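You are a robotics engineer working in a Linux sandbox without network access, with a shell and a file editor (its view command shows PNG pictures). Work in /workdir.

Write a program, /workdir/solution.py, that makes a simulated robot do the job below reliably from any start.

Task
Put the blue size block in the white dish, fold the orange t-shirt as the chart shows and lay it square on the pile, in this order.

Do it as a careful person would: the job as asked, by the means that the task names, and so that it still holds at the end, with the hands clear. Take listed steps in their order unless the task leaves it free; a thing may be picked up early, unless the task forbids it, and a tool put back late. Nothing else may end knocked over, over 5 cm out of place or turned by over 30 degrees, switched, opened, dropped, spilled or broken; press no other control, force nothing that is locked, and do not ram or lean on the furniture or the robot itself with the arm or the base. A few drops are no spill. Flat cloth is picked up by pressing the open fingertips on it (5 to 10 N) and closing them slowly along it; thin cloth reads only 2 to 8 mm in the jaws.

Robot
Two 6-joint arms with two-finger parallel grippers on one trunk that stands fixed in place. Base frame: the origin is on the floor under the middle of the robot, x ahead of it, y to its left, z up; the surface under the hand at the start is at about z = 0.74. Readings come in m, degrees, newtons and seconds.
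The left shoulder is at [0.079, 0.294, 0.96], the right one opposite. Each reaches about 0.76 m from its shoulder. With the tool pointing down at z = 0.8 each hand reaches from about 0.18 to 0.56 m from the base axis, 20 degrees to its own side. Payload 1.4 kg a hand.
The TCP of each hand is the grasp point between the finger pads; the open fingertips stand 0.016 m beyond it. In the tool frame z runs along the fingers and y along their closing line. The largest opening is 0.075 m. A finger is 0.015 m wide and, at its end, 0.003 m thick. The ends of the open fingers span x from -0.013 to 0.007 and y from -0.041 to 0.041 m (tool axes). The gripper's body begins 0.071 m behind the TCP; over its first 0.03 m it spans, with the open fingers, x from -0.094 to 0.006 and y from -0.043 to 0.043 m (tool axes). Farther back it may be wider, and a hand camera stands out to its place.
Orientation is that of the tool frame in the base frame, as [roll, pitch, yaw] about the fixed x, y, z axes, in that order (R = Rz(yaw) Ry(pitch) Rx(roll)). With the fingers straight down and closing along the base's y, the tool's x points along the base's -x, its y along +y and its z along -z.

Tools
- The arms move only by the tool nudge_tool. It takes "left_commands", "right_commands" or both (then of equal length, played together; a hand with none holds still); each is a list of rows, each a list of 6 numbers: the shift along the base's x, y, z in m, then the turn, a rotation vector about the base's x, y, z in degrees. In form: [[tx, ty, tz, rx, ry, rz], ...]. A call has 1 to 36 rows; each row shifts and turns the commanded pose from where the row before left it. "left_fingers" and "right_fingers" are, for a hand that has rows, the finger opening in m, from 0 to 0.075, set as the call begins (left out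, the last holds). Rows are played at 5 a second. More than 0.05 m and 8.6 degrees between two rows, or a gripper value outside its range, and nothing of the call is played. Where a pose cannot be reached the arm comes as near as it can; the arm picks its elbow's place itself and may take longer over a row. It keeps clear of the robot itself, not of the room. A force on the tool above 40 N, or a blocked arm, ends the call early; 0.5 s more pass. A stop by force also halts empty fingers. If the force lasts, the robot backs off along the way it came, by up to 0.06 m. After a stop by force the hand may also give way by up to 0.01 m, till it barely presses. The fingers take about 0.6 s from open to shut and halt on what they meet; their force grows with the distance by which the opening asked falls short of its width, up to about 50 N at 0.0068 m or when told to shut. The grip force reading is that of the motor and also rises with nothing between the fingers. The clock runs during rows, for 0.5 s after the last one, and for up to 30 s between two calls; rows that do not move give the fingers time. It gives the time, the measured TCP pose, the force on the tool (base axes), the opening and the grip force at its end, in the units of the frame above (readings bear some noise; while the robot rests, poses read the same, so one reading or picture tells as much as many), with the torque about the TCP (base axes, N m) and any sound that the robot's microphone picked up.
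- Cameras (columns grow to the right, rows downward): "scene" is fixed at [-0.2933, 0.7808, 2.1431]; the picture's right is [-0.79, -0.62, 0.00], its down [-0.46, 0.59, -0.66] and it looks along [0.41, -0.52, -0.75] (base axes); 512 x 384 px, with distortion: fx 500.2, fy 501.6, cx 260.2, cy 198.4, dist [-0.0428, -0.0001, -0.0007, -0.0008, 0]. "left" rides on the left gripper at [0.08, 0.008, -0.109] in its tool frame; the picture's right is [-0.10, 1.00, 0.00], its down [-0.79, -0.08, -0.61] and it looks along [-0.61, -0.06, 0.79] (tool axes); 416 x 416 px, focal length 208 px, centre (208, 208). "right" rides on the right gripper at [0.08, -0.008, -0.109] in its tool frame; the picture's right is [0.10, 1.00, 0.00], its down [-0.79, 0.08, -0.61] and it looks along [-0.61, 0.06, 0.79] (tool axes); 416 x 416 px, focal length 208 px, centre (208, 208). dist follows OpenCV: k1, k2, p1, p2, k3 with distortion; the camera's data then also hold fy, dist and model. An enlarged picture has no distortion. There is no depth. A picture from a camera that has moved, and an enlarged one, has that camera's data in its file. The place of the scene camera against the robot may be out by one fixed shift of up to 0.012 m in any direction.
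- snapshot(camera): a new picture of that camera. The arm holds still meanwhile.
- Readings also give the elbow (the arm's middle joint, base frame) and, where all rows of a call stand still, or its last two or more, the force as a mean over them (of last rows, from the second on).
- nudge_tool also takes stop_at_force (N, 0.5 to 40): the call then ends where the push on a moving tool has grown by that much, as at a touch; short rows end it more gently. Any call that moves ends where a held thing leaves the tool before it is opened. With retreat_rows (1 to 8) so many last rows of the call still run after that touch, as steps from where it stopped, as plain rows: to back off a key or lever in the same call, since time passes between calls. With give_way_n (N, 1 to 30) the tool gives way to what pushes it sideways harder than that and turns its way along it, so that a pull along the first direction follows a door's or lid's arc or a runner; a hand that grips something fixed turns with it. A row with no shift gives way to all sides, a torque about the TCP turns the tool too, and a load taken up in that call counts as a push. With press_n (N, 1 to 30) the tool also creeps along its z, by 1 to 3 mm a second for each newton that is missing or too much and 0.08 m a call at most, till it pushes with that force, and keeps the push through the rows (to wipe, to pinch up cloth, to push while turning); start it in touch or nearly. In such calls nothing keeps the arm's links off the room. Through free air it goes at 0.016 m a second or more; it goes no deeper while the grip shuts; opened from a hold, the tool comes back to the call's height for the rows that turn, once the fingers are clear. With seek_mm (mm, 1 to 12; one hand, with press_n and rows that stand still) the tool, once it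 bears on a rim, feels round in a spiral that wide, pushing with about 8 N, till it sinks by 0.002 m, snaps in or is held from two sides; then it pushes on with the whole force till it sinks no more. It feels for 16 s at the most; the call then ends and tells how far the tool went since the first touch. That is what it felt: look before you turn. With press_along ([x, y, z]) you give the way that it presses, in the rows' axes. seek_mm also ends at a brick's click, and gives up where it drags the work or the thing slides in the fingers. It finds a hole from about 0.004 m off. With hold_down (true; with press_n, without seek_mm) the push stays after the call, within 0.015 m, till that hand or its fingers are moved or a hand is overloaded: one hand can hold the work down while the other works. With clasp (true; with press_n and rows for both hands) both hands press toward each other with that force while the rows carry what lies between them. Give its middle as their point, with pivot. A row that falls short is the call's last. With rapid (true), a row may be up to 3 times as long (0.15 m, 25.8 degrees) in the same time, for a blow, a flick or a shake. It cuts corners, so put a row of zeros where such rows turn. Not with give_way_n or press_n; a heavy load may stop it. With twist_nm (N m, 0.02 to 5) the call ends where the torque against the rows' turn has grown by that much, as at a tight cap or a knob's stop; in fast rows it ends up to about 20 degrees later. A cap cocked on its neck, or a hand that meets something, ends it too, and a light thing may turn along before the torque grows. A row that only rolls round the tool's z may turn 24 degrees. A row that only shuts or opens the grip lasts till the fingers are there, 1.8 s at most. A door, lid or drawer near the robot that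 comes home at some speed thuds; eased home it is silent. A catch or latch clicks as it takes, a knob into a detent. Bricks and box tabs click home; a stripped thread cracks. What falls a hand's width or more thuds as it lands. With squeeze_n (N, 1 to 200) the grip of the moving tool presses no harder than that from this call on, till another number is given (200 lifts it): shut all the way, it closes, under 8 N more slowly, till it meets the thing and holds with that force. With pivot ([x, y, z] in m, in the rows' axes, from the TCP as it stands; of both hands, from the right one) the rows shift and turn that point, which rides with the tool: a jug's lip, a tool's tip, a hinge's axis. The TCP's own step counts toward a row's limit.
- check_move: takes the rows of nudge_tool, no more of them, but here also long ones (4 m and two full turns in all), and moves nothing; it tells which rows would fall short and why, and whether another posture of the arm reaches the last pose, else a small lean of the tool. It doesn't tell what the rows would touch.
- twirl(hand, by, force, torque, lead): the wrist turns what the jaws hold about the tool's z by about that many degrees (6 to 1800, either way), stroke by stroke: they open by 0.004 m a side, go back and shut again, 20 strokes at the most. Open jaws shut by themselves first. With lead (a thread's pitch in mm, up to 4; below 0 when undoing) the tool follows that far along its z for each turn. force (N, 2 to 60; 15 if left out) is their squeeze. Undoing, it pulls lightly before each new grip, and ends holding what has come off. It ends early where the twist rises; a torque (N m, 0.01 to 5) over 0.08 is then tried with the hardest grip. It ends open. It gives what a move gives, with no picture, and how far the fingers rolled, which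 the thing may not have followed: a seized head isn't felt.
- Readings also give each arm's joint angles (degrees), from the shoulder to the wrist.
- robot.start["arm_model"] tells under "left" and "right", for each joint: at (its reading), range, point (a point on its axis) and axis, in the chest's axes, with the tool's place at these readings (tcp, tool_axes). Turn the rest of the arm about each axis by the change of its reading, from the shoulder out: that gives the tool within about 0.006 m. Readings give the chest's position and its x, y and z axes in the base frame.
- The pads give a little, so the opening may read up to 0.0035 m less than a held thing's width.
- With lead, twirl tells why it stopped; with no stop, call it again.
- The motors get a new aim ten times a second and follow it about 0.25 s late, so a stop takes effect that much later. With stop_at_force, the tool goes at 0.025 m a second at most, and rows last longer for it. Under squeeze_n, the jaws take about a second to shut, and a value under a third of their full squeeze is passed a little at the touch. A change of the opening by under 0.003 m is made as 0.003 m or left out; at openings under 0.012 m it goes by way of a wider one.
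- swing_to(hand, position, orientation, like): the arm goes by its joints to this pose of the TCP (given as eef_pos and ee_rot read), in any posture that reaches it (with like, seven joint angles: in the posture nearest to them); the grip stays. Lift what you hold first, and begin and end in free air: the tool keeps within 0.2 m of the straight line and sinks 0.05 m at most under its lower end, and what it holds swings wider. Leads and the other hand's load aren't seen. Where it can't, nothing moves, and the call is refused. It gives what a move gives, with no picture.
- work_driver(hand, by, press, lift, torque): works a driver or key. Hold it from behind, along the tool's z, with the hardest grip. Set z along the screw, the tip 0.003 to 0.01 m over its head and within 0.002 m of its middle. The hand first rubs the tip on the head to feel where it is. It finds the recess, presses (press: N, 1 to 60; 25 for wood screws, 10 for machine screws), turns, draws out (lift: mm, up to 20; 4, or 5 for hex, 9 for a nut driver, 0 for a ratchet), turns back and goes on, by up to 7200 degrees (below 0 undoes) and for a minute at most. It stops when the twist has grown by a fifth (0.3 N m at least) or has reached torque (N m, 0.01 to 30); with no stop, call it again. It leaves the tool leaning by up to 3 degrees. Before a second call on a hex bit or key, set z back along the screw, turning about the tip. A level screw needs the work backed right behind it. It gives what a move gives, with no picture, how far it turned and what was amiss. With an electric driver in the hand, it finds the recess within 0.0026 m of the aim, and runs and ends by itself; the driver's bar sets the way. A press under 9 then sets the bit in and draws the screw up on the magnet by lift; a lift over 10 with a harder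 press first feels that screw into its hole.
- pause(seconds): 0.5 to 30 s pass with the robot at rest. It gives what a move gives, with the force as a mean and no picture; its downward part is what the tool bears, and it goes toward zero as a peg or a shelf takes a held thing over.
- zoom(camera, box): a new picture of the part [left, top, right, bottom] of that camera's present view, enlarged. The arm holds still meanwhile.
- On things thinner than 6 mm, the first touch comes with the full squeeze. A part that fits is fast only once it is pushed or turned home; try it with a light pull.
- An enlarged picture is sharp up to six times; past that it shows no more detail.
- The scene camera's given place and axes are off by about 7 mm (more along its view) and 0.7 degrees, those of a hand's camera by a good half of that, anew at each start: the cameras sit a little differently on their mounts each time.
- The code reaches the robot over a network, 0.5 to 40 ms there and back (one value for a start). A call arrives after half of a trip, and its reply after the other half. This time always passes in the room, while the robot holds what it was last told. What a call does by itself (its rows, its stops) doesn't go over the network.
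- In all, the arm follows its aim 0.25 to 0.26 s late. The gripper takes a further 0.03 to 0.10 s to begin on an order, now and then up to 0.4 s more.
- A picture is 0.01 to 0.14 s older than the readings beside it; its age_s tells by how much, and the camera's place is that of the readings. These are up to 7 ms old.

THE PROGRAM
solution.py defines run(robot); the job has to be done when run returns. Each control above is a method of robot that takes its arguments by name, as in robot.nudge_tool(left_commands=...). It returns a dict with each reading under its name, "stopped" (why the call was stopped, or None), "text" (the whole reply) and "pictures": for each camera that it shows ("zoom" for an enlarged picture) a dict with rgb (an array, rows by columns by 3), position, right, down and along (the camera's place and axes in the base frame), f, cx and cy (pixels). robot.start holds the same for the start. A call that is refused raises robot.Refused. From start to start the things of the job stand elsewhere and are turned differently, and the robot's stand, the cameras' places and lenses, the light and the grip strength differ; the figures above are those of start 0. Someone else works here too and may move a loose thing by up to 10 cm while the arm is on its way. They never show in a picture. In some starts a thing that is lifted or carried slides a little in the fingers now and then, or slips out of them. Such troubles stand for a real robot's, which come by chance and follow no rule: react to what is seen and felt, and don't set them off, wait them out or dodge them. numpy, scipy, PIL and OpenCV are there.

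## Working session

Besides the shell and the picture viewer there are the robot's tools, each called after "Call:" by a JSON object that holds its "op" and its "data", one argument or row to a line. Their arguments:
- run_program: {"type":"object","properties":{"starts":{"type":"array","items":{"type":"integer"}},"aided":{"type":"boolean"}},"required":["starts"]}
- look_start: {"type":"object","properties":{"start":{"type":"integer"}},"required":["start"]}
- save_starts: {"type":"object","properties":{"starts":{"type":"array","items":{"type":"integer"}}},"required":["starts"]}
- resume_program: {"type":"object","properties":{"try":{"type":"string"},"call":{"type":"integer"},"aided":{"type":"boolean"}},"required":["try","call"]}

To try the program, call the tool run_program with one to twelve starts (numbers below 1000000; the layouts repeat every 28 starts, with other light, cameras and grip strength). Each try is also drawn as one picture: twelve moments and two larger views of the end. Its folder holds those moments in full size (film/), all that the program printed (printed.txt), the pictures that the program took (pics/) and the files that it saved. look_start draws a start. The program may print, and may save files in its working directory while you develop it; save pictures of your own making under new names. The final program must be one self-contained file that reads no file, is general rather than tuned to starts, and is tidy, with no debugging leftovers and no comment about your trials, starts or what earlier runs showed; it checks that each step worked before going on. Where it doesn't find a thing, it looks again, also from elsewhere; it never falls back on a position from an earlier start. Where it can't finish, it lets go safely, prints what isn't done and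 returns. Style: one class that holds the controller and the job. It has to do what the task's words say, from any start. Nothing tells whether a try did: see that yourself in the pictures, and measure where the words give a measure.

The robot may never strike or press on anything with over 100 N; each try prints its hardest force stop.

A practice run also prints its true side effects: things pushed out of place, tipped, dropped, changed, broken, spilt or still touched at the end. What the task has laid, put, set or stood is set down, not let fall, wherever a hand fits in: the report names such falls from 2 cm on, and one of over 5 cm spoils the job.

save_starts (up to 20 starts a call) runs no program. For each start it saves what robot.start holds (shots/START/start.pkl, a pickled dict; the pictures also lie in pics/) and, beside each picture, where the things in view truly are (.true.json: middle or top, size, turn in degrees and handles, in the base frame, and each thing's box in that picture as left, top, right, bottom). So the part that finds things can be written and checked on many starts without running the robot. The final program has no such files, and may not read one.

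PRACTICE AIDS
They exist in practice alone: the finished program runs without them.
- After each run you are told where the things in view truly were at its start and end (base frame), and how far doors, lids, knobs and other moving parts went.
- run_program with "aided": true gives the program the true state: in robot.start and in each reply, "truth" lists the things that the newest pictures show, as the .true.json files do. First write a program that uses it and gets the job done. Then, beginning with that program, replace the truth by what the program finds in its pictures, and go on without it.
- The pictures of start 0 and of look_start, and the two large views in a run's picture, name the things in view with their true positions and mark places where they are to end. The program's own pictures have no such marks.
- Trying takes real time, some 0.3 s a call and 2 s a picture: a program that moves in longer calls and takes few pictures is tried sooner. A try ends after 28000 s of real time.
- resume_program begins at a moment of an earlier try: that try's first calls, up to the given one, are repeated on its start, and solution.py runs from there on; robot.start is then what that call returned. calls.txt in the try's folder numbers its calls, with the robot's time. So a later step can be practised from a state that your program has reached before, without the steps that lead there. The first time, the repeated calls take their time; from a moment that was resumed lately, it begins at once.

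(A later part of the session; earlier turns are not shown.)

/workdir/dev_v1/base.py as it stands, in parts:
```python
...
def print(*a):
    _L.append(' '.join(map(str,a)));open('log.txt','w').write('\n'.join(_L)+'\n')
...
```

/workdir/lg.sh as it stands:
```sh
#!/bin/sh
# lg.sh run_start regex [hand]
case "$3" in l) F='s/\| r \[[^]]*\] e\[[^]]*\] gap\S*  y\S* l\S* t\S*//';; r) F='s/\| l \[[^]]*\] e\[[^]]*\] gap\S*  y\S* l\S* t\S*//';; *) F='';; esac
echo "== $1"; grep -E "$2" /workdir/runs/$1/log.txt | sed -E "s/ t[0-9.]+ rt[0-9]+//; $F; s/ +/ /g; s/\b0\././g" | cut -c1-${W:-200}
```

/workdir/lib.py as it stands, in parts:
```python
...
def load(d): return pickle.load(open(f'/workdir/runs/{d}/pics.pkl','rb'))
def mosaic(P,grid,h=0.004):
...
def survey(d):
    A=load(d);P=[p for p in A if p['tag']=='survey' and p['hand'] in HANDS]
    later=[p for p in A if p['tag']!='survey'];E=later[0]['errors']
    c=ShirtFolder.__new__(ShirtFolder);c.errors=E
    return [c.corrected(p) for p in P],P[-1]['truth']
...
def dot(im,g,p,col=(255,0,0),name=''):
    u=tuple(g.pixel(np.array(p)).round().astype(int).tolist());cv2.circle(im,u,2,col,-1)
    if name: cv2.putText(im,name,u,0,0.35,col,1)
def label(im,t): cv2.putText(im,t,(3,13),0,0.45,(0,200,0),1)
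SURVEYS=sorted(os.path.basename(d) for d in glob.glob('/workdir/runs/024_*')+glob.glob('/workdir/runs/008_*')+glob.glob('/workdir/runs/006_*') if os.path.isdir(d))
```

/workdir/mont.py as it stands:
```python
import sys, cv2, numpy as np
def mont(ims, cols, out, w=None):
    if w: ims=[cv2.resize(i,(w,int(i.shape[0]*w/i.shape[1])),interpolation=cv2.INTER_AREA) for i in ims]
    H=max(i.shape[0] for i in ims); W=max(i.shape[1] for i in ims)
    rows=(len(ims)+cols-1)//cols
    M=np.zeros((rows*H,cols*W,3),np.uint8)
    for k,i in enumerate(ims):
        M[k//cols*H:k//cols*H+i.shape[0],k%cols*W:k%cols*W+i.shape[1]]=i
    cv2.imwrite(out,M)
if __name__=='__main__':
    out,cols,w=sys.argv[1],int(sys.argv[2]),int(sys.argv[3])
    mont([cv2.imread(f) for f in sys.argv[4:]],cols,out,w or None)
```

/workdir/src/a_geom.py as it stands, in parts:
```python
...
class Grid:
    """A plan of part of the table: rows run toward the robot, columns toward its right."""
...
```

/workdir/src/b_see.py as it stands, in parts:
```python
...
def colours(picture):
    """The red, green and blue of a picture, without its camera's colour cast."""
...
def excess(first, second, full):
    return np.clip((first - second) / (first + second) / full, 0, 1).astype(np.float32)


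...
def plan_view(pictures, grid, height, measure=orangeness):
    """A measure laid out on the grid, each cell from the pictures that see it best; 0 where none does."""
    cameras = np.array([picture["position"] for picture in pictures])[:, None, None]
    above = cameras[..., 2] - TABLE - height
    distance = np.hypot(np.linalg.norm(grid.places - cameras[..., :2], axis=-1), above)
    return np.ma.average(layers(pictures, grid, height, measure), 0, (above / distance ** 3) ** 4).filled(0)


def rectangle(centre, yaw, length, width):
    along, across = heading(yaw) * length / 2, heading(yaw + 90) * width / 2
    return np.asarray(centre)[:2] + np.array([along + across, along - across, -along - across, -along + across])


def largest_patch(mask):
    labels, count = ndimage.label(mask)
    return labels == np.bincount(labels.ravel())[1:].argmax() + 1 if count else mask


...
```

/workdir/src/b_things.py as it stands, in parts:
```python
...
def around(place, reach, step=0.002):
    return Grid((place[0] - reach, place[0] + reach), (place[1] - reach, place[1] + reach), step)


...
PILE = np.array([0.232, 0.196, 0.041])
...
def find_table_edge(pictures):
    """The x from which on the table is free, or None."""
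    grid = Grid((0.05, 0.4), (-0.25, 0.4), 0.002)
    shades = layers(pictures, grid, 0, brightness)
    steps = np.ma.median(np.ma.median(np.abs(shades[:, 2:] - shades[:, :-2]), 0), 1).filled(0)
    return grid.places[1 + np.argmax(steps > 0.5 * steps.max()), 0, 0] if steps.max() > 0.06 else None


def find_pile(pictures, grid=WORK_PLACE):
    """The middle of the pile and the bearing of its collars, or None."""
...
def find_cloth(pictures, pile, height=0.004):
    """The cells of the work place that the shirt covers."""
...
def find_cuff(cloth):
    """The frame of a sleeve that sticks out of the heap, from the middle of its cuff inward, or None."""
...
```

View /workdir/v/a.png

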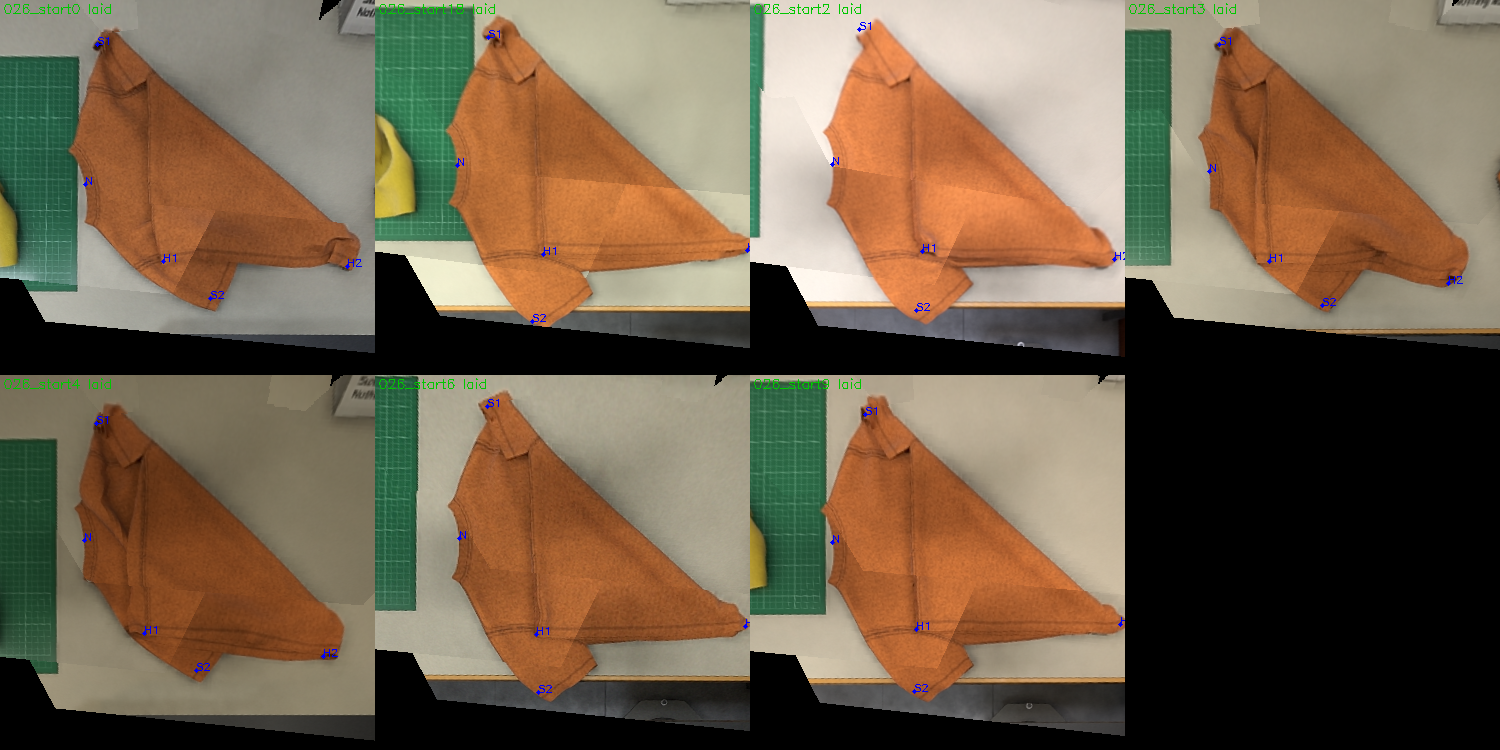

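```bash
cd /workdir && for s in 0 3 4 6 9 2 18 5; do W=230 ./lg.sh 026_start$s " (shake|tip) " | tail -8; done
```

```text
#45 shake | l [.378 .584 .925] e[-2 -3 0] gap2.3 y0 l-0 t-0 | r [ .252 -.279 .984] e[ 2 1 -1] gap75.0 y30 l-0 t0 
#46 tip | l [.378 .584 .925] e[-2 -3 0] gap2.3 y0 l-0 t-0 | r [.36 .136 .945] e[ 0 -2 1] gap75.0 y59 l30 t0 
#48 shake | l [.378 .584 .925] e[-2 -3 0] gap2.3 y0 l-0 t-0 | r [.337 .163 .748] e[ 2 4 16] gap34.9 y58 l12 t0 
#49 shake | l [.378 .584 .925] e[-2 -3 0] gap2.3 y0 l-0 t-0 | r [.338 .164 .749] e[3 4 7] gap3.6 y58 l12 t0 
#50 shake | l [.3 .712 1.095] e[ 3 -13 -10] gap2.3 y21 l30 t14 | r [.282 .203 1.101] e[ 2 6 -4] gap3.6 y49 l46 t16 
#51 shake | l [.22 .762 1.072] e[ 2 -9 -3] gap2.3 y21 l25 t17 | r [.198 .27 1.076] e[-2 2 1] gap3.6 y51 l48 t20 
#52 shake | l [.633 .492 .763] e[-4 0 -1] gap2.3 y-24 l19 t15 | r [.303 .124 .768] e[2 6 4] gap3.4 y50 l2 t0 
#53 shake | l [.638 .492 .884] e[ 0 -1 -1] gap75.0 y-25 l23 t20 | r [.301 .118 .881] e[ 1 1 -3] gap75.0 y50 l6 t1 
#55 shake | l [.378 .54 .925] e[-2 -3 0] gap2.6 y0 l-0 t-1 | r [ .25 -.281 .985] e[ 0 -1 1] gap74.9 y30 l-0 t-0 
#56 tip | l [.38 .54 .926] e[-1 -3 1] gap2.6 y0 l0 t-1 | r [.36 .091 .946] e[ 0 -2 1] gap74.9 y59 l30 t0 
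#58 shake | l [.379 .54 .925] e[-1 -3 1] gap2.6 y0 l0 t-1 | r [.322 .132 .75 ] e[ 0 1 16] gap35.0 y58 l7 t0 
#59 shake | l [.379 .54 .925] e[-1 -3 1] gap2.6 y0 l0 t-1 | r [.323 .133 .751] e[1 2 8] gap2.2 y58 l7 t-0 
#60 shake | l [.299 .674 1.099] e[ 0 -9 -5] gap2.6 y19 l27 t13 | r [.28 .159 1.103] e[ 0 6 -3] gap1.9 y47 l40 t15 
#61 shake | l [.219 .724 1.071] e[ 0 -9 -4] gap2.6 y16 l15 t19 | r [.198 .224 1.075] e[-2 0 1] gap1.9 y48 l39 t20 
#62 shake | l [.637 .449 .764] e[-4 -3 -1] gap2.4 y-25 l21 t15 | r [.302 .08 .769] e[2 6 4] gap1.9 y49 l1 t0 
#63 shake | l [.639 .452 .883] e[-2 0 -2] gap74.6 y-25 l26 t20 | r [.301 .072 .883] e[ 1 -1 -2] gap74.9 y50 l-0 t-0 
#45 shake | l [.38 .456 .925] e[ 0 -4 0] gap2.4 y0 l0 t-1 | r [ .251 -.28 .985] e[1 0 0] gap74.9 y30 l0 t0 
#46 tip | l [.38 .456 .925] e[ 0 -4 0] gap2.4 y0 l0 t-1 | r [.359 .008 .945] e[-1 -2 0] gap74.9 y59 l30 t0 
#48 shake | l [.38 .456 .925] e[ 0 -4 0] gap2.4 y0 l0 t-1 | r [.332 .053 .747] e[ 1 2 14] gap35.0 y51 l0 t0 
#49 shake | l [.38 .456 .925] e[ 0 -4 0] gap2.4 y0 l0 t-1 | r [.331 .054 .747] e[0 3 7] gap1.8 y51 l1 t0 
#50 shake | l [.298 .59 1.101] e[ -1 -10 -4] gap2.4 y16 l20 t13 | r [.282 .077 1.103] e[ 2 6 -2] gap1.8 y50 l31 t5 
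#51 shake | l [.218 .64 1.074] e[ 0 -7 -1] gap2.4 y16 l12 t13 | r [.201 .142 1.078] e[0 2 3] gap1.8 y49 l28 t12 
#52 shake | l [.636 .363 .767] e[-4 -4 1] gap2.4 y-24 l19 t10 | r [ .304 -.004 .768] e[3 6 2] gap1.8 y50 l2 t1 
#53 shake | l [.64 .366 .882] e[ 0 -1 -3] gap74.9 y-24 l25 t14 | r [ .299 -.011 .883] e[-2 -1 -2] gap74.9 y50 l-0 t0 
#70 shake | l [.379 .505 .926] e[-1 -2 1] gap2.7 y0 l0 t-0 | r [ .248 -.279 .987] e[-2 2 2] gap75.0 y30 l-0 t-0 
#71 tip | l [.379 .505 .926] e[-1 -2 1] gap2.7 y0 l-0 t-0 | r [.359 .058 .945] e[-1 1 0] gap75.0 y59 l30 t-0 
#73 shake | l [.379 .505 .926] e[-1 -2 1] gap2.7 y0 l-0 t-0 | r [.357 .069 .743] e[ 0 3 10] gap35.1 y50 l0 t0 
#74 shake | l [.379 .505 .926] e[-1 -2 1] gap2.7 y0 l-0 t-0 | r [.358 .07 .743] e[0 4 8] gap3.9 y50 l0 t0 
#75 shake | l [.297 .639 1.101] e[-1 -7 -4] gap2.7 y32 l24 t10 | r [.28 .122 1.102] e[-1 4 -3] gap3.6 y34 l27 t26 
#76 shake | l [.216 .694 1.075] e[-2 -5 0] gap2.7 y31 l21 t9 | r [.198 .189 1.076] e[-3 2 1] gap3.6 y36 l27 t25 
#77 shake | l [.656 .416 .764] e[-4 -2 -2] gap2.4 y-24 l21 t13 | r [.317 .043 .77 ] e[-1 6 5] gap3.6 y50 l1 t0 
#78 shake | l [.66 .415 .887] e[-1 -2 2] gap74.7 y-25 l26 t18 | r [.315 .039 .881] e[-2 2 -4] gap75.0 y50 l-0 t0 
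#45 shake | l [.381 .458 .925] e[ 0 -2 0] gap2.4 y0 l0 t-0 | r [ .251 -.279 .984] e[ 0 1 -1] gap75.0 y29 l0 t0 
#46 tip | l [.381 .458 .925] e[ 0 -2 0] gap2.4 y0 l0 t-0 | r [.359 .008 .944] e[-1 -2 -1] gap75.0 y59 l30 t-0 
#48 shake | l [.38 .458 .924] e[ 0 -2 0] gap2.4 y0 l-0 t-0 | r [.32 .033 .743] e[ 1 3 11] gap35.1 y51 l1 t0 
#49 shake | l [.38 .458 .924] e[ 0 -2 0] gap2.4 y0 l-0 t-0 | r [.32 .034 .744] e[1 3 8] gap3.6 y51 l1 t0 
#50 shake | l [.3 .591 1.103] e[ 1 -8 -2] gap2.4 y16 l19 t13 | r [.28 .075 1.1 ] e[ 0 5 -4] gap3.6 y50 l29 t4 
#51 shake | l [.218 .643 1.074] e[ 0 -7 -2] gap2.4 y17 l11 t13 | r [.201 .143 1.075] e[0 2 0] gap3.6 y49 l26 t12 
#52 shake | l [.656 .367 .764] e[-3 -2 -1] gap2.4 y-24 l21 t11 | r [ .318 -.004 .766] e[1 6 1] gap3.6 y50 l1 t-0 
#53 shake | l [.659 .369 .881] e[ 0 -1 -4] gap75.0 y-24 l26 t15 | r [ .317 -.01 .88 ] e[ 0 0 -5] gap75.0 y50 l-0 t-0 
#45 shake | l [.414 .466 .93 ] e[ 2 -2 5] gap2.6 y0 l0 t-0 | r [ .25 -.28 .984] e[ 0 0 -1] gap75.1 y30 l0 t-0 
#46 tip | l [.414 .466 .93 ] e[ 1 -2 5] gap2.6 y0 l0 t-0 | r [.391 .02 .948] e[-2 1 3] gap75.1 y59 l30 t0 
#48 shake | l [.414 .466 .93 ] e[ 1 -3 5] gap2.6 y0 l0 t-0 | r [.393 .034 .742] e[ 0 1 10] gap35.1 y43 l0 t0 
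#49 shake | l [.414 .466 .93 ] e[ 1 -2 5] gap2.6 y0 l0 t-0 | r [.392 .035 .743] e[-1 3 7] gap4.6 y43 l1 t0 
#50 shake | l [.299 .598 1.101] e[ 0 -10 -4] gap2.6 y16 l20 t13 | r [.281 .087 1.104] e[ 1 8 -1] gap4.6 y50 l30 t5 
#51 shake | l [.255 .646 1.073] e[ 0 -8 -2] gap2.6 y16 l14 t13 | r [.24 .151 1.075] e[3 2 0] gap4.6 y49 l30 t10 
#52 shake | l [.703 .373 .765] e[-3 -2 0] gap2.6 y-25 l33 t18 | r [.371 .006 .768] e[4 7 3] gap4.6 y50 l2 t-0 
#53 shake | l [.707 .375 .882] e[ 1 0 -4] gap74.8 y-26 l38 t22 | r [ .366 -.001 .882] e[-1 1 -3] gap75.1 y50 l-1 t0 
#45 shake | l [.411 .59 .924] e[-3 -3 -1] gap2.6 y-0 l4 t2 | r [ .249 -.28 .986] e[0 0 1] gap74.9 y30 l-0 t0 
#46 tip | l [.413 .591 .924] e[-1 -2 -1] gap2.6 y-0 l4 t3 | r [.394 .142 .947] e[ 0 -1 2] gap74.9 y59 l30 t-0 
#48 shake | l [.413 .591 .924] e[-1 -2 -1] gap2.6 y-0 l4 t3 | r [.371 .166 .749] e[ 1 4 16] gap34.9 y55 l18 t0 
#49 shake | l [.413 .591 .924] e[-1 -2 -1] gap2.6 y-0 l4 t3 | r [.371 .167 .75 ] e[1 4 8] gap3.5 y55 l18 t0 
#50 shake | l [.297 .726 1.097] e[-2 -6 -7] gap2.6 y20 l29 t22 | r [.279 .206 1.1 ] e[-1 3 -6] gap3.5 y49 l47 t17 
#51 shake | l [.257 .78 1.07 ] e[ 0 -8 -5] gap2.6 y15 l23 t27 | r [.237 .272 1.075] e[-2 -1 -1] gap3.5 y50 l51 t22 
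#52 shake | l [.711 .506 .765] e[-3 0 0] gap2.6 y-27 l38 t31 | r [.37 .129 .771] e[0 5 6] gap3.5 y49 l12 t2 
#53 shake | l [.713 .506 .883] e[ 0 1 -2] gap74.6 y-27 l41 t37 | r [.368 .122 .883] e[-1 -1 -2] gap74.6 y49 l17 t1 
#51 tip | l [.381 .482 .924] e[ 1 3 -1] gap2.5 y-0 l-0 t-0 | r [.361 .034 .944] e[ 1 6 -1] gap75.0 y60 l30 t-0 
#53 shake | l [.381 .482 .924] e[ 1 3 -1] gap2.5 y-0 l-0 t-0 | r [.405 .402 .851] e[ 5 9 51] gap40.1 y64 l92 t-10 
#54 shake | l [.381 .482 .924] e[ 1 3 -1] gap2.5 y-0 l-0 t-0 | r [.405 .404 .873] e[-2 -2 -5] gap0.0 y65 l93 t-10 
#55 shake | l [.381 .482 .924] e[ 1 3 -1] gap2.5 y-0 l-0 t-0 | r [.408 .41 .942] e[0 0 0] gap35.0 y64 l98 t-10 
#56 tip | l [.381 .482 .924] e[ 1 3 -1] gap2.5 y-0 l-0 t-0 | r [.358 .029 .943] e[-2 1 -2] gap75.0 y60 l30 t0 
#58 shake | l [.381 .482 .924] e[ 1 3 -1] gap2.5 y-0 l-0 t-0 | r [.405 .402 .853] e[ 5 8 51] gap45.0 y65 l93 t-10 
#59 shake | l [.381 .482 .924] e[ 1 3 -1] gap2.5 y-0 l-0 t-0 | r [.406 .404 .874] e[-1 -1 -6] gap0.0 y65 l93 t-9 
#60 shake | l [.381 .482 .924] e[ 1 3 -1] gap2.5 y-0 l-0 t-0 | r [.408 .41 .941] e[-2 1 -2] gap35.0 y63 l98 t-9 
```

```bash
cd /workdir && python3 t3.py v/a.png 0.0018 5 026:flat,one,strip
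```

```text
(no output)
```

View /workdir/v/a.png

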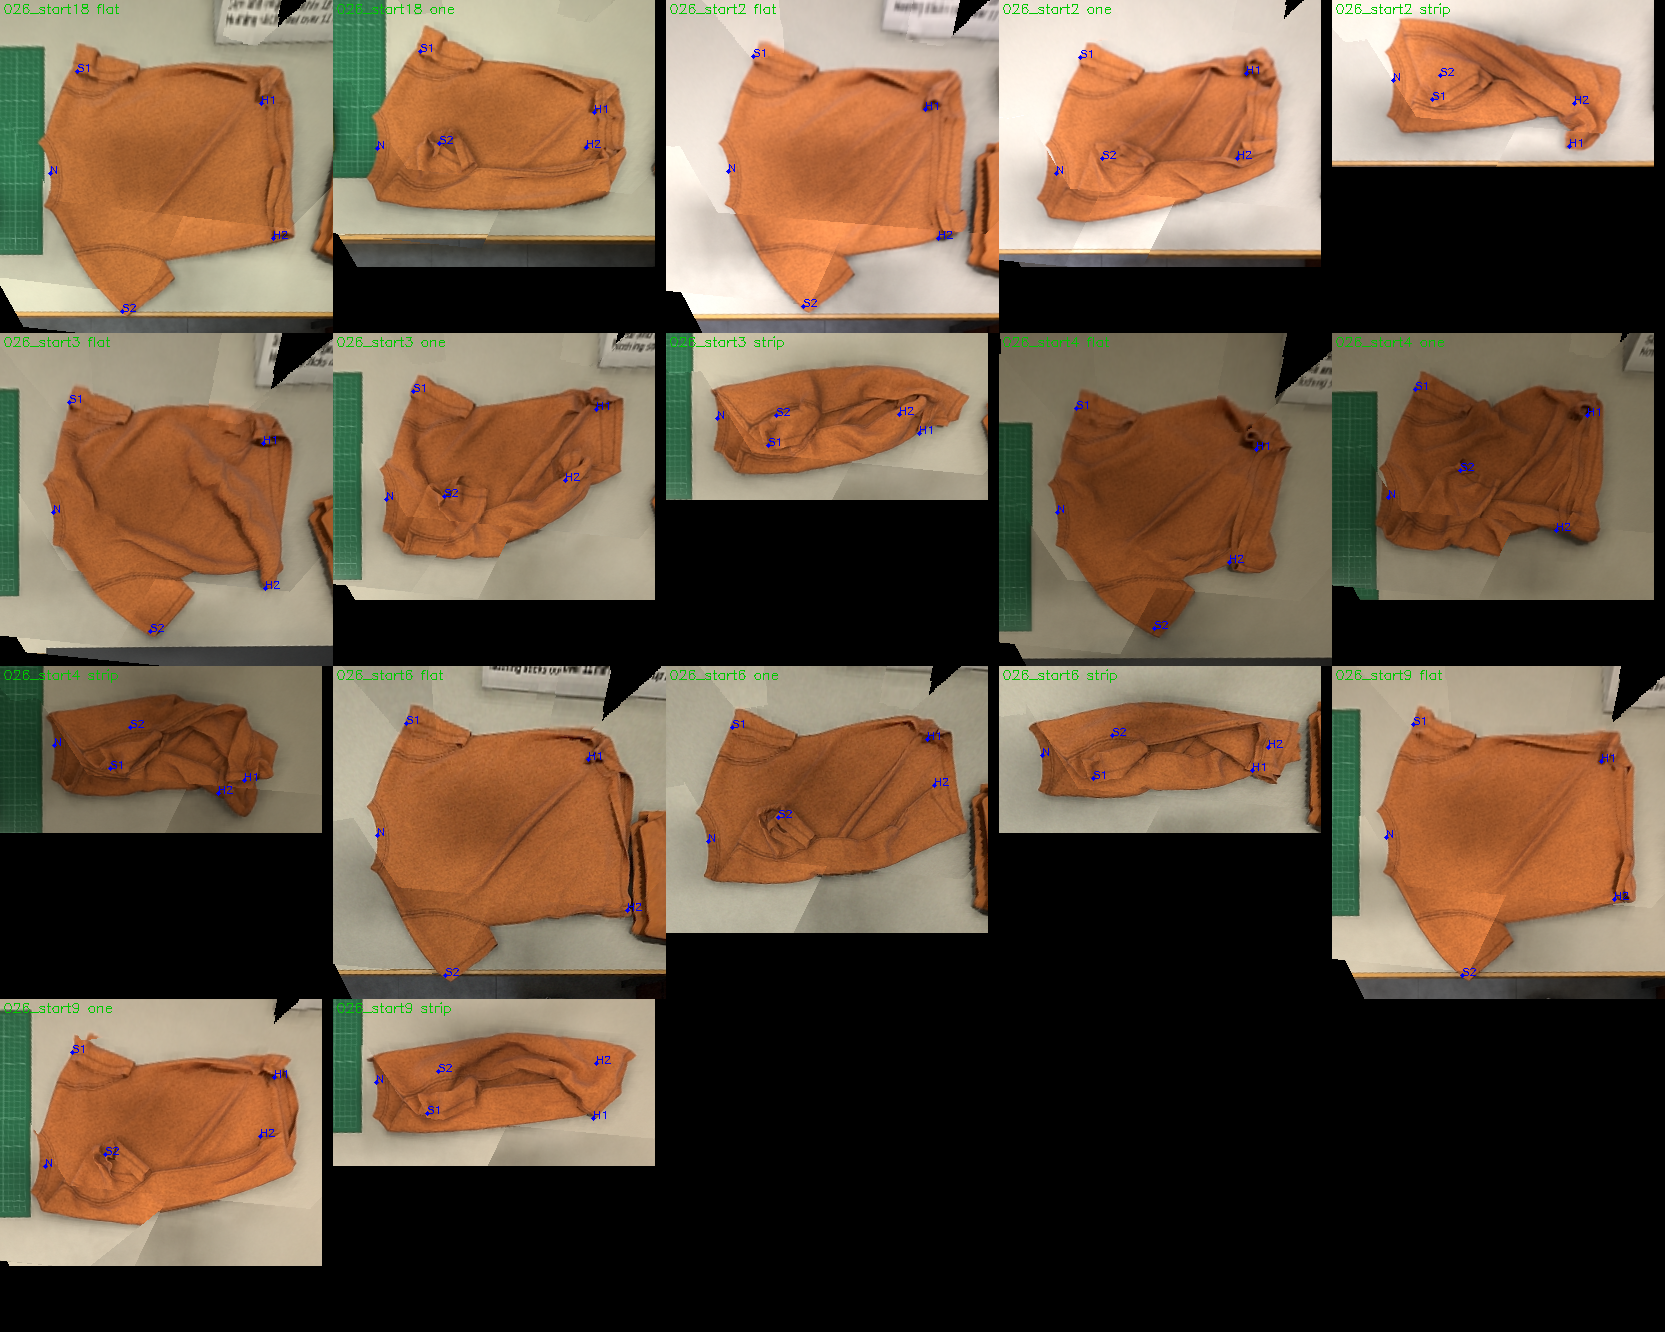

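```bash
cd /workdir && for s in 9 2 18 6 0; do W=230 ./lg.sh 026_start$s "( flap | H1 |^shirt|laid truth|flat truth)" l| head -14; done; cat dev_v1/common.py | head -80
```

```text
== 026_start9
 laid truth [[.306, .298, .758], [.313, -.028, .742], [.206, .301, .72], [.649, .38, .751], [.445, .433, .742]] .61
shirt [ .476 -.032] 95.47453740876978 area .111984
#60 H1 | l [.318 .297 .872] e[2 0 2] gap75.0 y-0 l0 t-0 
#62 flap | l [.325 .284 .742] e[ 2 -1 10] gap30.3 y-39 l0 t0 
#63 flap | l [.324 .283 .743] e[ 1 -1 4] gap30.3 y-40 l0 t-0 
#64 flap | l [.324 .284 .743] e[ 1 -1 4] gap3.6 y-39 l0 t-0 
#65 flap | l [.321 .285 .827] e[-1 1 -2] gap35.4 y-39 l-0 t0 
#66 H1 | l [.319 .296 .867] e[-1 0 -3] gap74.4 y-0 l-0 t0 
#68 flap | l [.328 .282 .742] e[2 0 9] gap30.3 y-40 l0 t0 
#69 flap | l [.328 .282 .744] e[2 0 3] gap30.6 y-40 l0 t0 
#70 flap | l [.328 .281 .744] e[1 0 3] gap3.6 y-40 l0 t0 
#71 flap | l [.325 .283 .827] e[-1 1 -3] gap35.4 y-40 l-0 t0 
#72 H1 | l [.318 .294 .867] e[-1 -1 -3] gap74.4 y-0 l-0 t0 
== 026_start2
 laid truth [[.358, .285, .769], [.346, -.022, .745], [.264, .294, .722], [.713, .385, .741], [.497, .428, .742]] .61
shirt [ .514 -.042] 92.45160638396571 area .11007199999999999
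#60 H1 | l [.369 .285 .87 ] e[1 1 1] gap74.8 y-0 l0 t-0 
#62 flap | l [.375 .27 .743] e[ 1 0 10] gap29.3 y-42 l0 t0 
#63 flap | l [.376 .271 .744] e[2 0 4] gap29.6 y-42 l0 t0 
#64 flap | l [.376 .27 .744] e[2 0 4] gap2.9 y-42 l0 t0 
#65 flap | l [ .67 -.018 .759] e[-1 5 1] gap2.9 y-43 l49 t12 
#66 flap | l [ .672 -.022 .875] e[ 1 1 -3] gap75.1 y-43 l53 t13 
 flat truth [[.646, .01, .774], [.413, -.013, .762], [.291, .23, .741], [.742, .321, .751], [.535, .365, .742]] .8
shirt [ .569 -.099] 95.16316247490002 area .147552
== 026_start18
 laid truth [[.363, .433, .758], [.368, .106, .749], [.255, .451, .723], [.71, .521, .762], [.504, .571, .744]] .63
shirt [.531 .115] 95.82229635519985 area .11528
#60 H1 | l [.373 .432 .868] e[ 0 -1 -3] gap74.6 y-0 l-0 t-0 
#62 flap | l [.38 .421 .743] e[ 1 1 10] gap30.1 y-39 l0 t0 
#63 flap | l [.38 .419 .744] e[1 0 4] gap30.1 y-39 l0 t0 
#64 flap | l [.38 .419 .744] e[0 0 4] gap3.5 y-40 l-0 t0 
#65 flap | l [.378 .42 .83 ] e[-2 0 0] gap35.5 y-40 l-0 t0 
#66 H1 | l [.371 .43 .868] e[-1 -2 -2] gap74.9 y-1 l-0 t-0 
#68 flap | l [.379 .418 .744] e[ 1 0 10] gap30.1 y-40 l-0 t0 
#69 flap | l [.379 .417 .745] e[ 0 -1 3] gap30.1 y-40 l0 t0 
#70 flap | l [.379 .418 .744] e[ 0 -1 2] gap3.2 y-40 l-0 t0 
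#71 flap | l [.686 .146 .76 ] e[-1 2 2] gap3.2 y-43 l35 t18 
#72 flap | l [.688 .144 .878] e[ 1 2 -1] gap74.9 y-43 l39 t21 
== 026_start6
 laid truth [[.293, .352, .756], [.307, .018, .742], [.201, .349, .722], [.659, .431, .743], [.447, .476, .742]] .61
shirt [.467 .015] 94.45908693409375 area .11085199999999999
#85 H1 | l [.304 .351 .868] e[ 0 -1 -3] gap74.7 y-0 l-0 t-0 
#87 flap | l [.308 .339 .741] e[-1 1 8] gap30.3 y-40 l0 t0 
#88 flap | l [.308 .339 .742] e[-1 1 4] gap30.3 y-40 l0 t0 
#89 flap | l [.307 .339 .742] e[-2 0 4] gap3.6 y-40 l-0 t0 
#90 flap | l [.306 .34 .826] e[-4 2 -2] gap35.4 y-40 l-0 t0 
#91 H1 | l [.3 .347 .869] e[-1 0 -1] gap75.0 y-0 l0 t0 
#93 flap | l [.307 .334 .741] e[-1 0 8] gap29.7 y-40 l0 t0 
#94 flap | l [.306 .334 .742] e[-1 1 3] gap29.7 y-40 l-0 t-0 
#95 flap | l [.306 .334 .742] e[-1 1 3] gap3.6 y-41 l-0 t0 
#96 flap | l [.304 .334 .828] e[-4 1 -2] gap35.4 y-41 l-0 t-0 
#97 H1 | l [.299 .348 .868] e[-2 -1 -2] gap74.4 y-0 l-0 t0 
== 026_start0
 laid truth [[.28, .409, .746], [.272, .115, .742], [.221, .334, .741], [.627, .515, .753], [.404, .533, .742]] .55
shirt [.455 .112] 100.42187495940013 area .10117999999999999
#60 H1 | l [.29 .409 .871] e[-1 1 1] gap75.0 y-0 l-0 t-0 
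#62 flap | l [.298 .394 .744] e[ 1 0 11] gap29.4 y-42 l0 t1 
#63 flap | l [.297 .394 .745] e[ 0 -1 4] gap29.4 y-42 l0 t0 
#64 flap | l [.297 .395 .745] e[1 1 4] gap4.2 y-42 l-0 t0 
#65 flap | l [.294 .395 .83 ] e[-2 1 -1] gap35.3 y-42 l-1 t0 
#66 H1 | l [.29 .409 .868] e[-1 -1 -2] gap75.0 y-1 l-1 t0 
#68 flap | l [.297 .396 .744] e[ 1 0 11] gap30.2 y-41 l0 t0 
#69 flap | l [.297 .396 .745] e[1 0 3] gap30.2 y-41 l0 t0 
#70 flap | l [.298 .395 .745] e[1 0 3] gap4.0 y-42 l-0 t0 
#71 flap | l [.293 .394 .83 ] e[-3 -1 -3] gap34.9 y-41 l-1 t-0 
#72 H1 | l [.291 .412 .868] e[-1 -2 -1] gap75.0 y-0 l-0 t0 
class Com(Dev):
    def pinch_pose(s,hand,xy,yaw,h=0.0):
        yaw=outward(hand,xy)+wrap(yaw-outward(hand,xy),180)
        lean=s.least_lean(hand,at(xy,0.008+h),pointing(yaw),yaw)
        if lean is None or lean>42: s.say('too far',hand,xy,lean); lean=42
        return pointing(yaw,lean)
    def pinch(s,op=0.04,depth=0.007,base=0.0,R=None,**g):
        R=R or {h:s.pinch_pose(h,*v,base) for h,v in g.items()}
        def lv(z): return {h:(at(g[h][0],z+base),R[h]) for h in g}
        s.move((lv(0.08),0.25),(lv(0.036),0.15),(lv(0.017-depth),0.03),fingers={h:op for h in g})
        def adj(h):
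            p=s.true_pose(h)[0];return (np.r_[s.aim[h][0][:2],max(p[2]-depth,s.aim[h][0][2])],R[h])
        s.move(({h:adj(h) for h in g},0.05),fingers={h:0 for h in g},rest=2)
    def mask(s,P,h=0.004):
        g=Grid((0.1,0.85),(-0.3,0.7),0.002);m=plan_view(P,g,h)>0.5
        t=s.robot.truth['pile'];m&=~g.fill(rectangle(t['centre'],t['yaw'],0.228,0.27))
        m&=g.places[...,0]<s.edge+0.5
        return g,largest_patch(ndimage.binary_opening(m,np.ones((5,5))))
    def view(s,x,y,span=0.14):
        P=s.look(left=(at((x-0.19,y-span*0.3),0.31),pointing(0)),right=(at((0.25,-0.28),0.26),pointing(30)))[:1]
        P+=s.look(left=(at((x+0.0,y),0.30),pointing(0)))
        P+=s.look(left=(at((x-0.10,y+span),0.31),pointing(0)))
        s.scene();return P
    def setup(s):
        s.tag='survey';P=s.survey();s.say('cal',s.calibrate(P))
        s.say('ERR',{h:s.errors[h].round(5).tolist() for h in HANDS})
        s.layout()
    def layout(s):
        T=s.robot.truth;pc=np.array(T['pile']['centre']);s.edge=float(np.round((pc[0]-0.19-0.02)/0.05)*0.05+0.02)
        s.ye=rectangle(pc,T['pile']['yaw'],0.215,0.244)[:,1].max();s.say('edge',s.edge,'ye',s.ye)
    def diagonal(s):
        T=s.robot.truth;edge,ye=s.edge,s.ye
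        C=s.corners();c=np.array(T['orange t-shirt']['centre'])
        s.tag='S1';u=unit((c-C[3])[:2])
        s.move(({'right':(at((0.25,-0.28),0.26),pointing(30))},0.25))
        s.pinch(left=(C[3,:2]+0.022*u+0.012*np.array([u[1],-u[0]]),bearing(u)),op=0.035)
        x0=max(0.38,edge+0.14);y0=max(ye-0.05,-0.08);R=pointing(0)
        s.tag='hang'
        def L(dy,h,v=0.25): return ({'left':(at((x0,y0+dy),h),R)},v)
        s.move(({'left':(at(s.aim['left'][0],0.15),R)},0.25),L(0.1,0.55),L(0,0.61),rest=2)
        s.tag='tip'
        s.move(L(0.10,0.53),L(0.22,0.48),L(0.36,0.38),({**L(0.56,0.2)[0],'right':(at((x0-0.02,y0+0.10),0.22),pointing(60,30))},0.25),rest=1)
        P=[s.snap('right')];s.scene()
        g,m=s.mask(P);o=g.outline(m);pl=s.true_pose('left')[0][:2];d=np.linalg.norm(o-pl,axis=1);tip=o[d>d.max()-0.005].mean(0)
        near=g.places[m&(np.linalg.norm(g.places-tip,axis=-1)<0.06)];u=unit(near.mean(0)-tip)
        s.say('tip',tip,bearing(u));s.pinch(right=(tip+0.022*u,outward('right',tip)),op=0.035)
        s.tag='stretch'
        def both(p,az,w,h): return {'right':(at(p,h),pointing(50)),'left':(at(np.array(p)+w*heading(az),h),pointing(az-70))}
        xs=max(edge-0.01,0.22);p0=np.array([max(xs-0.03,0.22),ye+0.19]);p1=np.array([xs+0.11,ye+0.04])
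        s.move((both((0.33,ye+0.1),88,0.42,0.28),0.25),(both((0.28,ye+0.12),88,0.53,0.38),0.2))
        w=np.linalg.norm(s.true_pose('left')[0]-s.true_pose('right')[0])-0.005;s.say('w',w)
        s.scene()
        s.tag='lay'
        s.move((both(p0,88,w,0.35),0.2),rest=1)
        s.move(*[(both(p0+f*(p1-p0),88-40*f,w,h),0.25) for f,h in ((0.2,0.30),(0.5,0.22),(0.8,0.11),(1,0.04))])
        s.move((both(p1,48,w,0.16),0.25),fingers={'left':WIDE,'right':WIDE},wait=2)
        s.p1=p1;s.xs=xs
    def release(s,hands,shift=None,lift=0.09,op=0.04):
        legs=[]
        if shift is not None: legs.append(({h:(s.aim[h][0]+shift,s.aim[h][1]) for h in hands},0.1))
        sh=0 if shift is None else shift
        legs.append(({h:(s.aim[h][0]+sh+lift*UP,s.aim[h][1]) for h in hands},0.25))
        s.move(*legs,fingers={h:op for h in hands},wait=1)
    def grip(s,poses,op=0.035,depth=0.007,base=0.0):
        def lv(z): return {h:(at(p,z+base),R) for h,(p,R) in poses.items()}
        s.move((lv(0.08),0.25),(lv(0.034),0.15),(lv(0.017-depth),0.03),fingers={h:op for h in poses})
        def adj(h):
            p=s.true_pose(h)[0];return (np.r_[s.aim[h][0][:2],max(p[2]-depth,s.aim[h][0][2])],poses[h][1])
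        s.move(({h:adj(h) for h in poses},0.05),fingers={h:0 for h in poses})
    def tool(s,hand,xy,yaw,least=0,toward=None,left=None):
        toward=yaw if toward is None else toward
        lean=s.least_lean(hand,at(xy,0.008),pointing(yaw),toward,left and s.command_for('left',*left))
        if lean is None or lean>42: s.say('too far',hand,xy,yaw,lean); lean=42
        return pointing(yaw,max(lean,least),toward)
    def side(s,F,places,side,half=0.102,allow=0.0):
        uv=F.uv(places[places[:,0]>s.edge+0.012]);u=uv[:,0]*side;v=uv[:,1]
        k=np.argmax(u-0.7*v-9*(v>0.1));hem=np.array([u[k]-0.012,v[k]+0.018]);k=np.argmax(u+0.2*v-9*(v<0.2));sl=np.array([u[k]-0.022,v[k]])
        G={'right':hem,'left':sl};P={h:F.place(g*[side,1]) for h,g in G.items()}
        a=F.yaw-90
        if side<0: R={'right':s.tool('right',P['right'],a+90),'left':s.tool('left',P['left'],a-90)}
```

```bash
cd /workdir && cat dev/e6.py; ls runs/008_start2; grep -n "flap\|flat" runs/008_start2/log.txt | cut -c1-220 | head -30
```

```text
class Exp(Com):
    def go(s):
        s.setup();s.diagonal()
        var={0.22:0,0.17:1,0.27:2,0.12:3}[round(s.edge,2)];s.say('var',var)
        s.tag='laid';s.view(s.xs+0.2,s.ye+0.28)
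        C=s.corners();a=unit((C[3]-C[1])[:2]);n=np.array([a[1],-a[0]])
        H=C[0,:2];hem=unit(C[1,:2]-H);side=heading(bearing(hem)+90)
        s.tag='H1'
        op,depth,p,yaw=[(0.02,0.002,H+0.012*hem+0.012*side,bearing(n)),(0.04,0.007,H+0.015*hem+0.015*side,bearing(n)),
                  (0.03,0.003,H+0.02*hem,bearing(hem)),(0.03,0.003,H+0.015*hem+0.012*side,bearing(n))][var]
        s.pinch(left=(p,yaw),op=op,depth=depth,base=0.003)
        R=s.aim['left'][1];d=(s.p1-p)@n;q=p+2*d*n;s.say('from',p,'to',q)
        s.tag='lift';s.move(({'left':(at(p+0.03*n,0.09),R),'right':(at(p+[0.03,-0.2],0.16),pointing(80,50))},0.15),rest=1);s.snap('right');s.scene()
        s.tag='over';s.move(({'right':(at((0.25,-0.25),0.26),pointing(30)),'left':(at(p+d*n,0.85*d),R)},0.2),({'left':(at(p+1.7*d*n,0.5*d),R)},0.2),({'left':(at(q,0.035),R)},0.2))
        s.move(({'left':(at(q,0.16),R)},0.25),fingers={'left':WIDE},wait=2)
        s.tag='flat';s.view(s.xs+0.24,s.ye+0.28)
calls.txt
film
film.png
log.txt
pics
pics.pkl
printed.txt
solution.py
states.pkl
38:#52 t87.2 rt431 flat | l [0.611 0.224 1.185] e[ 1 -2 -5] gap75.1 g0 | r [ 0.247 -0.247  0.998] e[-3  3 -2] gap74.8 g0 
39:#55 t88.8 rt434 flat | l [0.632 0.226 1.216] e[ 2  0 -5] gap75.1 g0 | r [ 0.247 -0.247  0.998] e[-3  3 -2] gap74.8 g0 
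40:    flat truth [[0.608, -0.019, 0.755], [0.367, -0.058, 0.752], [0.26, 0.296, 0.736], [0.715, 0.362, 0.755], [0.51, 0.42, 0.742]] 0.89
```

```bash
cd /workdir && cat raw.py; W=230 ./lg.sh 026_start5 " (S1|shake|tip) " l| head -12; python3 - <<'E'
from lib import *
A=load('026_start5')
print([(i,p['tag'],p['hand'],p['call']) for i,p in enumerate(A) if p['tag']!='survey'])
ims=[np.ascontiguousarray(p['rgb'][...,::-1]) for p in A if p['tag'] in('S1','tip')][:4]
mont(ims,4,'v/a.png')
E
```

```text
import sys,pickle,glob,cv2,numpy as np
from mont import mont
out,run,tags,hands=sys.argv[1:5];cols=int(sys.argv[5]);w=int(sys.argv[6])
ims=[]
for r in run.split(','):
  for d in sorted(glob.glob(f'runs/{r}' if 'start' in r else f'runs/{r}_*')):
    for p in pickle.load(open(d+'/pics.pkl','rb')):
        if (tags=='*' or p['tag'] in tags.split(',')) and p['hand'] in hands.split(','):
            im=np.ascontiguousarray(p['rgb'][...,::-1]);cv2.putText(im,f"{d[5:]} {p['tag']} #{p['call']}",(3,14),0,0.5,(0,255,0),1);ims.append(im)
mont(ims,cols,out,w or None)
== 026_start5
#39 S1 | l [.182 .206 .903] e[1 0 3] gap75.0 y-6 l-0 t-0 
#42 shake | l [.23 .248 .747] e[ 0 1 15] gap35.0 y-5 l-19 t-0 
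#43 shake | l [.223 .246 .748] e[-6 0 8] gap4.0 y-5 l-20 t-1 
#44 shake | l [ .379 -.081 1.328] e[-1 1 -7] gap2.9 y0 l64 t-73 
#45 shake | l [.381 .481 .926] e[1 3 1] gap2.5 y0 l0 t0 
#46 tip | l [.38 .481 .925] e[ 0 3 -1] gap2.5 y-0 l-0 t-0 
#48 shake | l [.38 .481 .925] e[ 0 3 -1] gap2.5 y-0 l-0 t-0 
#49 shake | l [.38 .481 .925] e[ 0 3 -1] gap2.5 y-0 l-0 t-0 
#50 shake | l [.38 .481 .925] e[ 0 3 -1] gap2.5 y-0 l-0 t-0 
#51 tip | l [.381 .482 .924] e[ 1 3 -1] gap2.5 y-0 l-0 t-0 
#53 shake | l [.381 .482 .924] e[ 1 3 -1] gap2.5 y-0 l-0 t-0 
[(16, 'pick', 'right', 26), (17, 'pick', 'left', 27), (18, 'put', 'right', 32), (19, 'block', 'right', 36), (20, 'block', 'right', 38), (21, 'S1', 'left', 40), (22, 'S1', 'right', 41), (23, 'tip', 'right', 47), (24, 'tip', 'right', 52), (25, 'tip', 'right', 57)]
```

View /workdir/v/a.png

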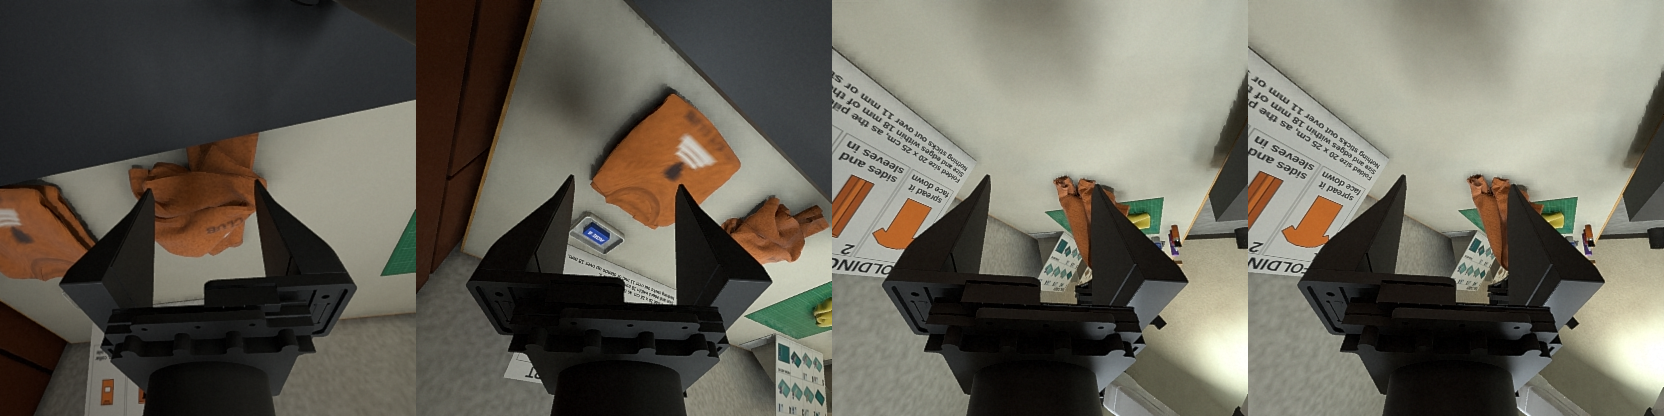

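```bash
cd /workdir && python3 - <<'E'
from lib import *
done=set()
for d in SURVEYS:
    n=int(d.split('start')[1])
    if n in done: continue
    done.add(n)
    P,T=survey(d);pile=find_pile(P);c=find_cloth(P,pile);cuff=find_cuff(c);t=T['orange t-shirt']
    hem_y=max(rectangle(pile.origin, pile.yaw, *PILE[:2])[:, 1].max() + 0.07, 0.0)
    y=[v for k,v in T.items() if 'yellow' in k]
    ye=None
    print(n,'edge %.3f'%find_table_edge(P),'cuff',cuff.origin,cuff.yaw,'S1',np.array(t['own_corners'][3]),'pile',pile.origin,'%.0f'%pile.yaw,'hem_y %.3f'%hem_y,[(np.array(v['centre'][:2]),v['size'][:2]) for v in y][:1])
E
```

```text
Traceback (most recent call last):
  File "<stdin>", line 11, in <module>
KeyError: 'size'
```

```bash
cd /workdir && python3 - <<'E'
from lib import *
done=set()
for d in sorted(SURVEYS,key=lambda d:int(d.split('start')[1])):
    n=int(d.split('start')[1])
    if n in done: continue
    done.add(n)
    P,T=survey(d);pile=find_pile(P);c=find_cloth(P,pile);cuff=find_cuff(c);t=T['orange t-shirt']
    hem_y=max(rectangle(pile.origin, pile.yaw, *PILE[:2])[:, 1].max() + 0.07, 0.0)
    def yellow(p):
        r,g,b=colours(p);return excess(np.minimum(r,g),b,0.4)*(g>0.8*r)*(r>0.9*g)
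    G=Grid((0.1,0.9),(0.3,0.95),0.002);m=largest_patch(ndimage.binary_opening(plan_view(P,G,0.015,yellow)>0.7,np.ones((5,5))));Y=G.places[m]
    print(n,'edge %.3f'%find_table_edge(P),'cuff',cuff.origin,'%.0f'%cuff.yaw,'S1',np.array(t['own_corners'][3][:2]),'pile',pile.origin,'%.0f'%pile.yaw,'hem_y %.3f'%hem_y,'yellow',Y.min(0) if len(Y) else None,'%.2f'%(Y[:,1].min()-hem_y))
E
```

```text
0 edge 0.154 cuff [0.268 0.249] -6 S1 [0.287 0.295] pile [ 0.317 -0.052] 6 hem_y 0.129 yellow [0.268 0.676] 0.55
1 edge 0.158 cuff [0.303 0.307] -18 S1 [0.332 0.35 ] pile [ 0.32  -0.148] 15 hem_y 0.047 yellow [0.27  0.676] 0.63
2 edge 0.272 cuff [0.51  0.315] -40 S1 [0.555 0.345] pile [ 0.451 -0.175] -8 hem_y 0.008 yellow [0.414 0.64 ] 0.63
3 edge 0.172 cuff [0.26  0.291] -29 S1 [0.301 0.328] pile [ 0.355 -0.11 ] 15 hem_y 0.084 yellow [0.314 0.638] 0.55
4 edge 0.158 cuff [0.288 0.196] -40 S1 [0.332 0.226] pile [ 0.325 -0.258] 13 hem_y 0.000 yellow [0.266 0.538] 0.54
5 edge 0.158 cuff [0.18  0.227] -6 S1 [0.206 0.278] pile [ 0.315 -0.157] -3 hem_y 0.018 yellow [0.264 0.636] 0.62
6 edge 0.222 cuff [0.368 0.276] -23 S1 [0.404 0.317] pile [ 0.388 -0.125] -2 hem_y 0.047 yellow [0.366 0.638] 0.59
7 edge 0.224 cuff [0.301 0.131] -18 S1 [0.33  0.176] pile [ 0.384 -0.196] 1 hem_y 0.000 yellow [0.364 0.538] 0.54
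8 edge 0.172 cuff [0.411 0.292] -44 S1 [0.457 0.32 ] pile [ 0.345 -0.223] -11 hem_y 0.000 yellow [0.318 0.59 ] 0.59
9 edge 0.222 cuff [0.386 0.204] -10 S1 [0.413 0.252] pile [ 0.398 -0.243] 2 hem_y 0.000 yellow [0.364 0.538] 0.54
10 edge 0.172 cuff [0.345 0.28 ] -29 S1 [0.387 0.319] pile [ 0.366 -0.226] -14 hem_y 0.000 yellow [0.318 0.636] 0.64
11 edge 0.172 cuff [0.305 0.17 ] 6 S1 [0.318 0.224] pile [ 0.376 -0.192] 30 hem_y 0.021 yellow [0.314 0.586] 0.56
12 edge 0.156 cuff [0.203 0.226] -10 S1 [0.228 0.273] pile [ 0.306 -0.176] -2 hem_y 0.000 yellow [0.268 0.674] 0.67
13 edge 0.158 cuff [0.307 0.155] -29 S1 [0.345 0.194] pile [ 0.309 -0.176] 9 hem_y 0.009 yellow [0.266 0.538] 0.53
14 edge 0.170 cuff [0.257 0.279] -37 S1 [0.301 0.309] pile [ 0.346 -0.179] 12 hem_y 0.011 yellow [0.316 0.588] 0.58
15 edge 0.172 cuff [0.231 0.186] -16 S1 [0.26  0.232] pile [ 0.375 -0.213] 11 hem_y 0.000 yellow [0.318 0.538] 0.54
16 edge 0.174 cuff [0.351 0.301] -37 S1 [0.391 0.332] pile [ 0.361 -0.182] 7 hem_y 0.000 yellow [0.316 0.588] 0.59
17 edge 0.170 cuff [0.23  0.256] -16 S1 [0.262 0.301] pile [ 0.36  -0.229] -17 hem_y 0.000 yellow [0.316 0.59 ] 0.59
18 edge 0.274 cuff [0.399 0.305] 6 S1 [0.409 0.358] pile [ 0.457 -0.063] -16 hem_y 0.134 yellow [0.414 0.638] 0.50
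19 edge 0.222 cuff [0.394 0.32 ] -29 S1 [0.432 0.357] pile [ 0.4   -0.234] 13 hem_y 0.000 yellow [0.362 0.586] 0.59
```

```bash
cd /workdir && cat > t4.py <<'E'
from lib import *
ims=[]
for d in sorted(glob.glob(f'runs/{sys.argv[1]}_*')):
    A=load(d[5:]);P=[p for p in A if p['tag']=='H1' and p['hand']=='left'][:1]
    if not P: continue
    t=P[0]['truth']['orange t-shirt'];H=np.array(t['own_corners'][0]);g=around(H[:2]+[0.0,0],0.09,0.0005)
    im=mosaic(P,g,0.008);dot(im,g,H,name='H1');label(im,d[5:]+' z%.3f'%H[2]);ims.append(im)
mont(ims,4,'v/a.png')
E
python3 t4.py 026
```

```text
(no output)
```

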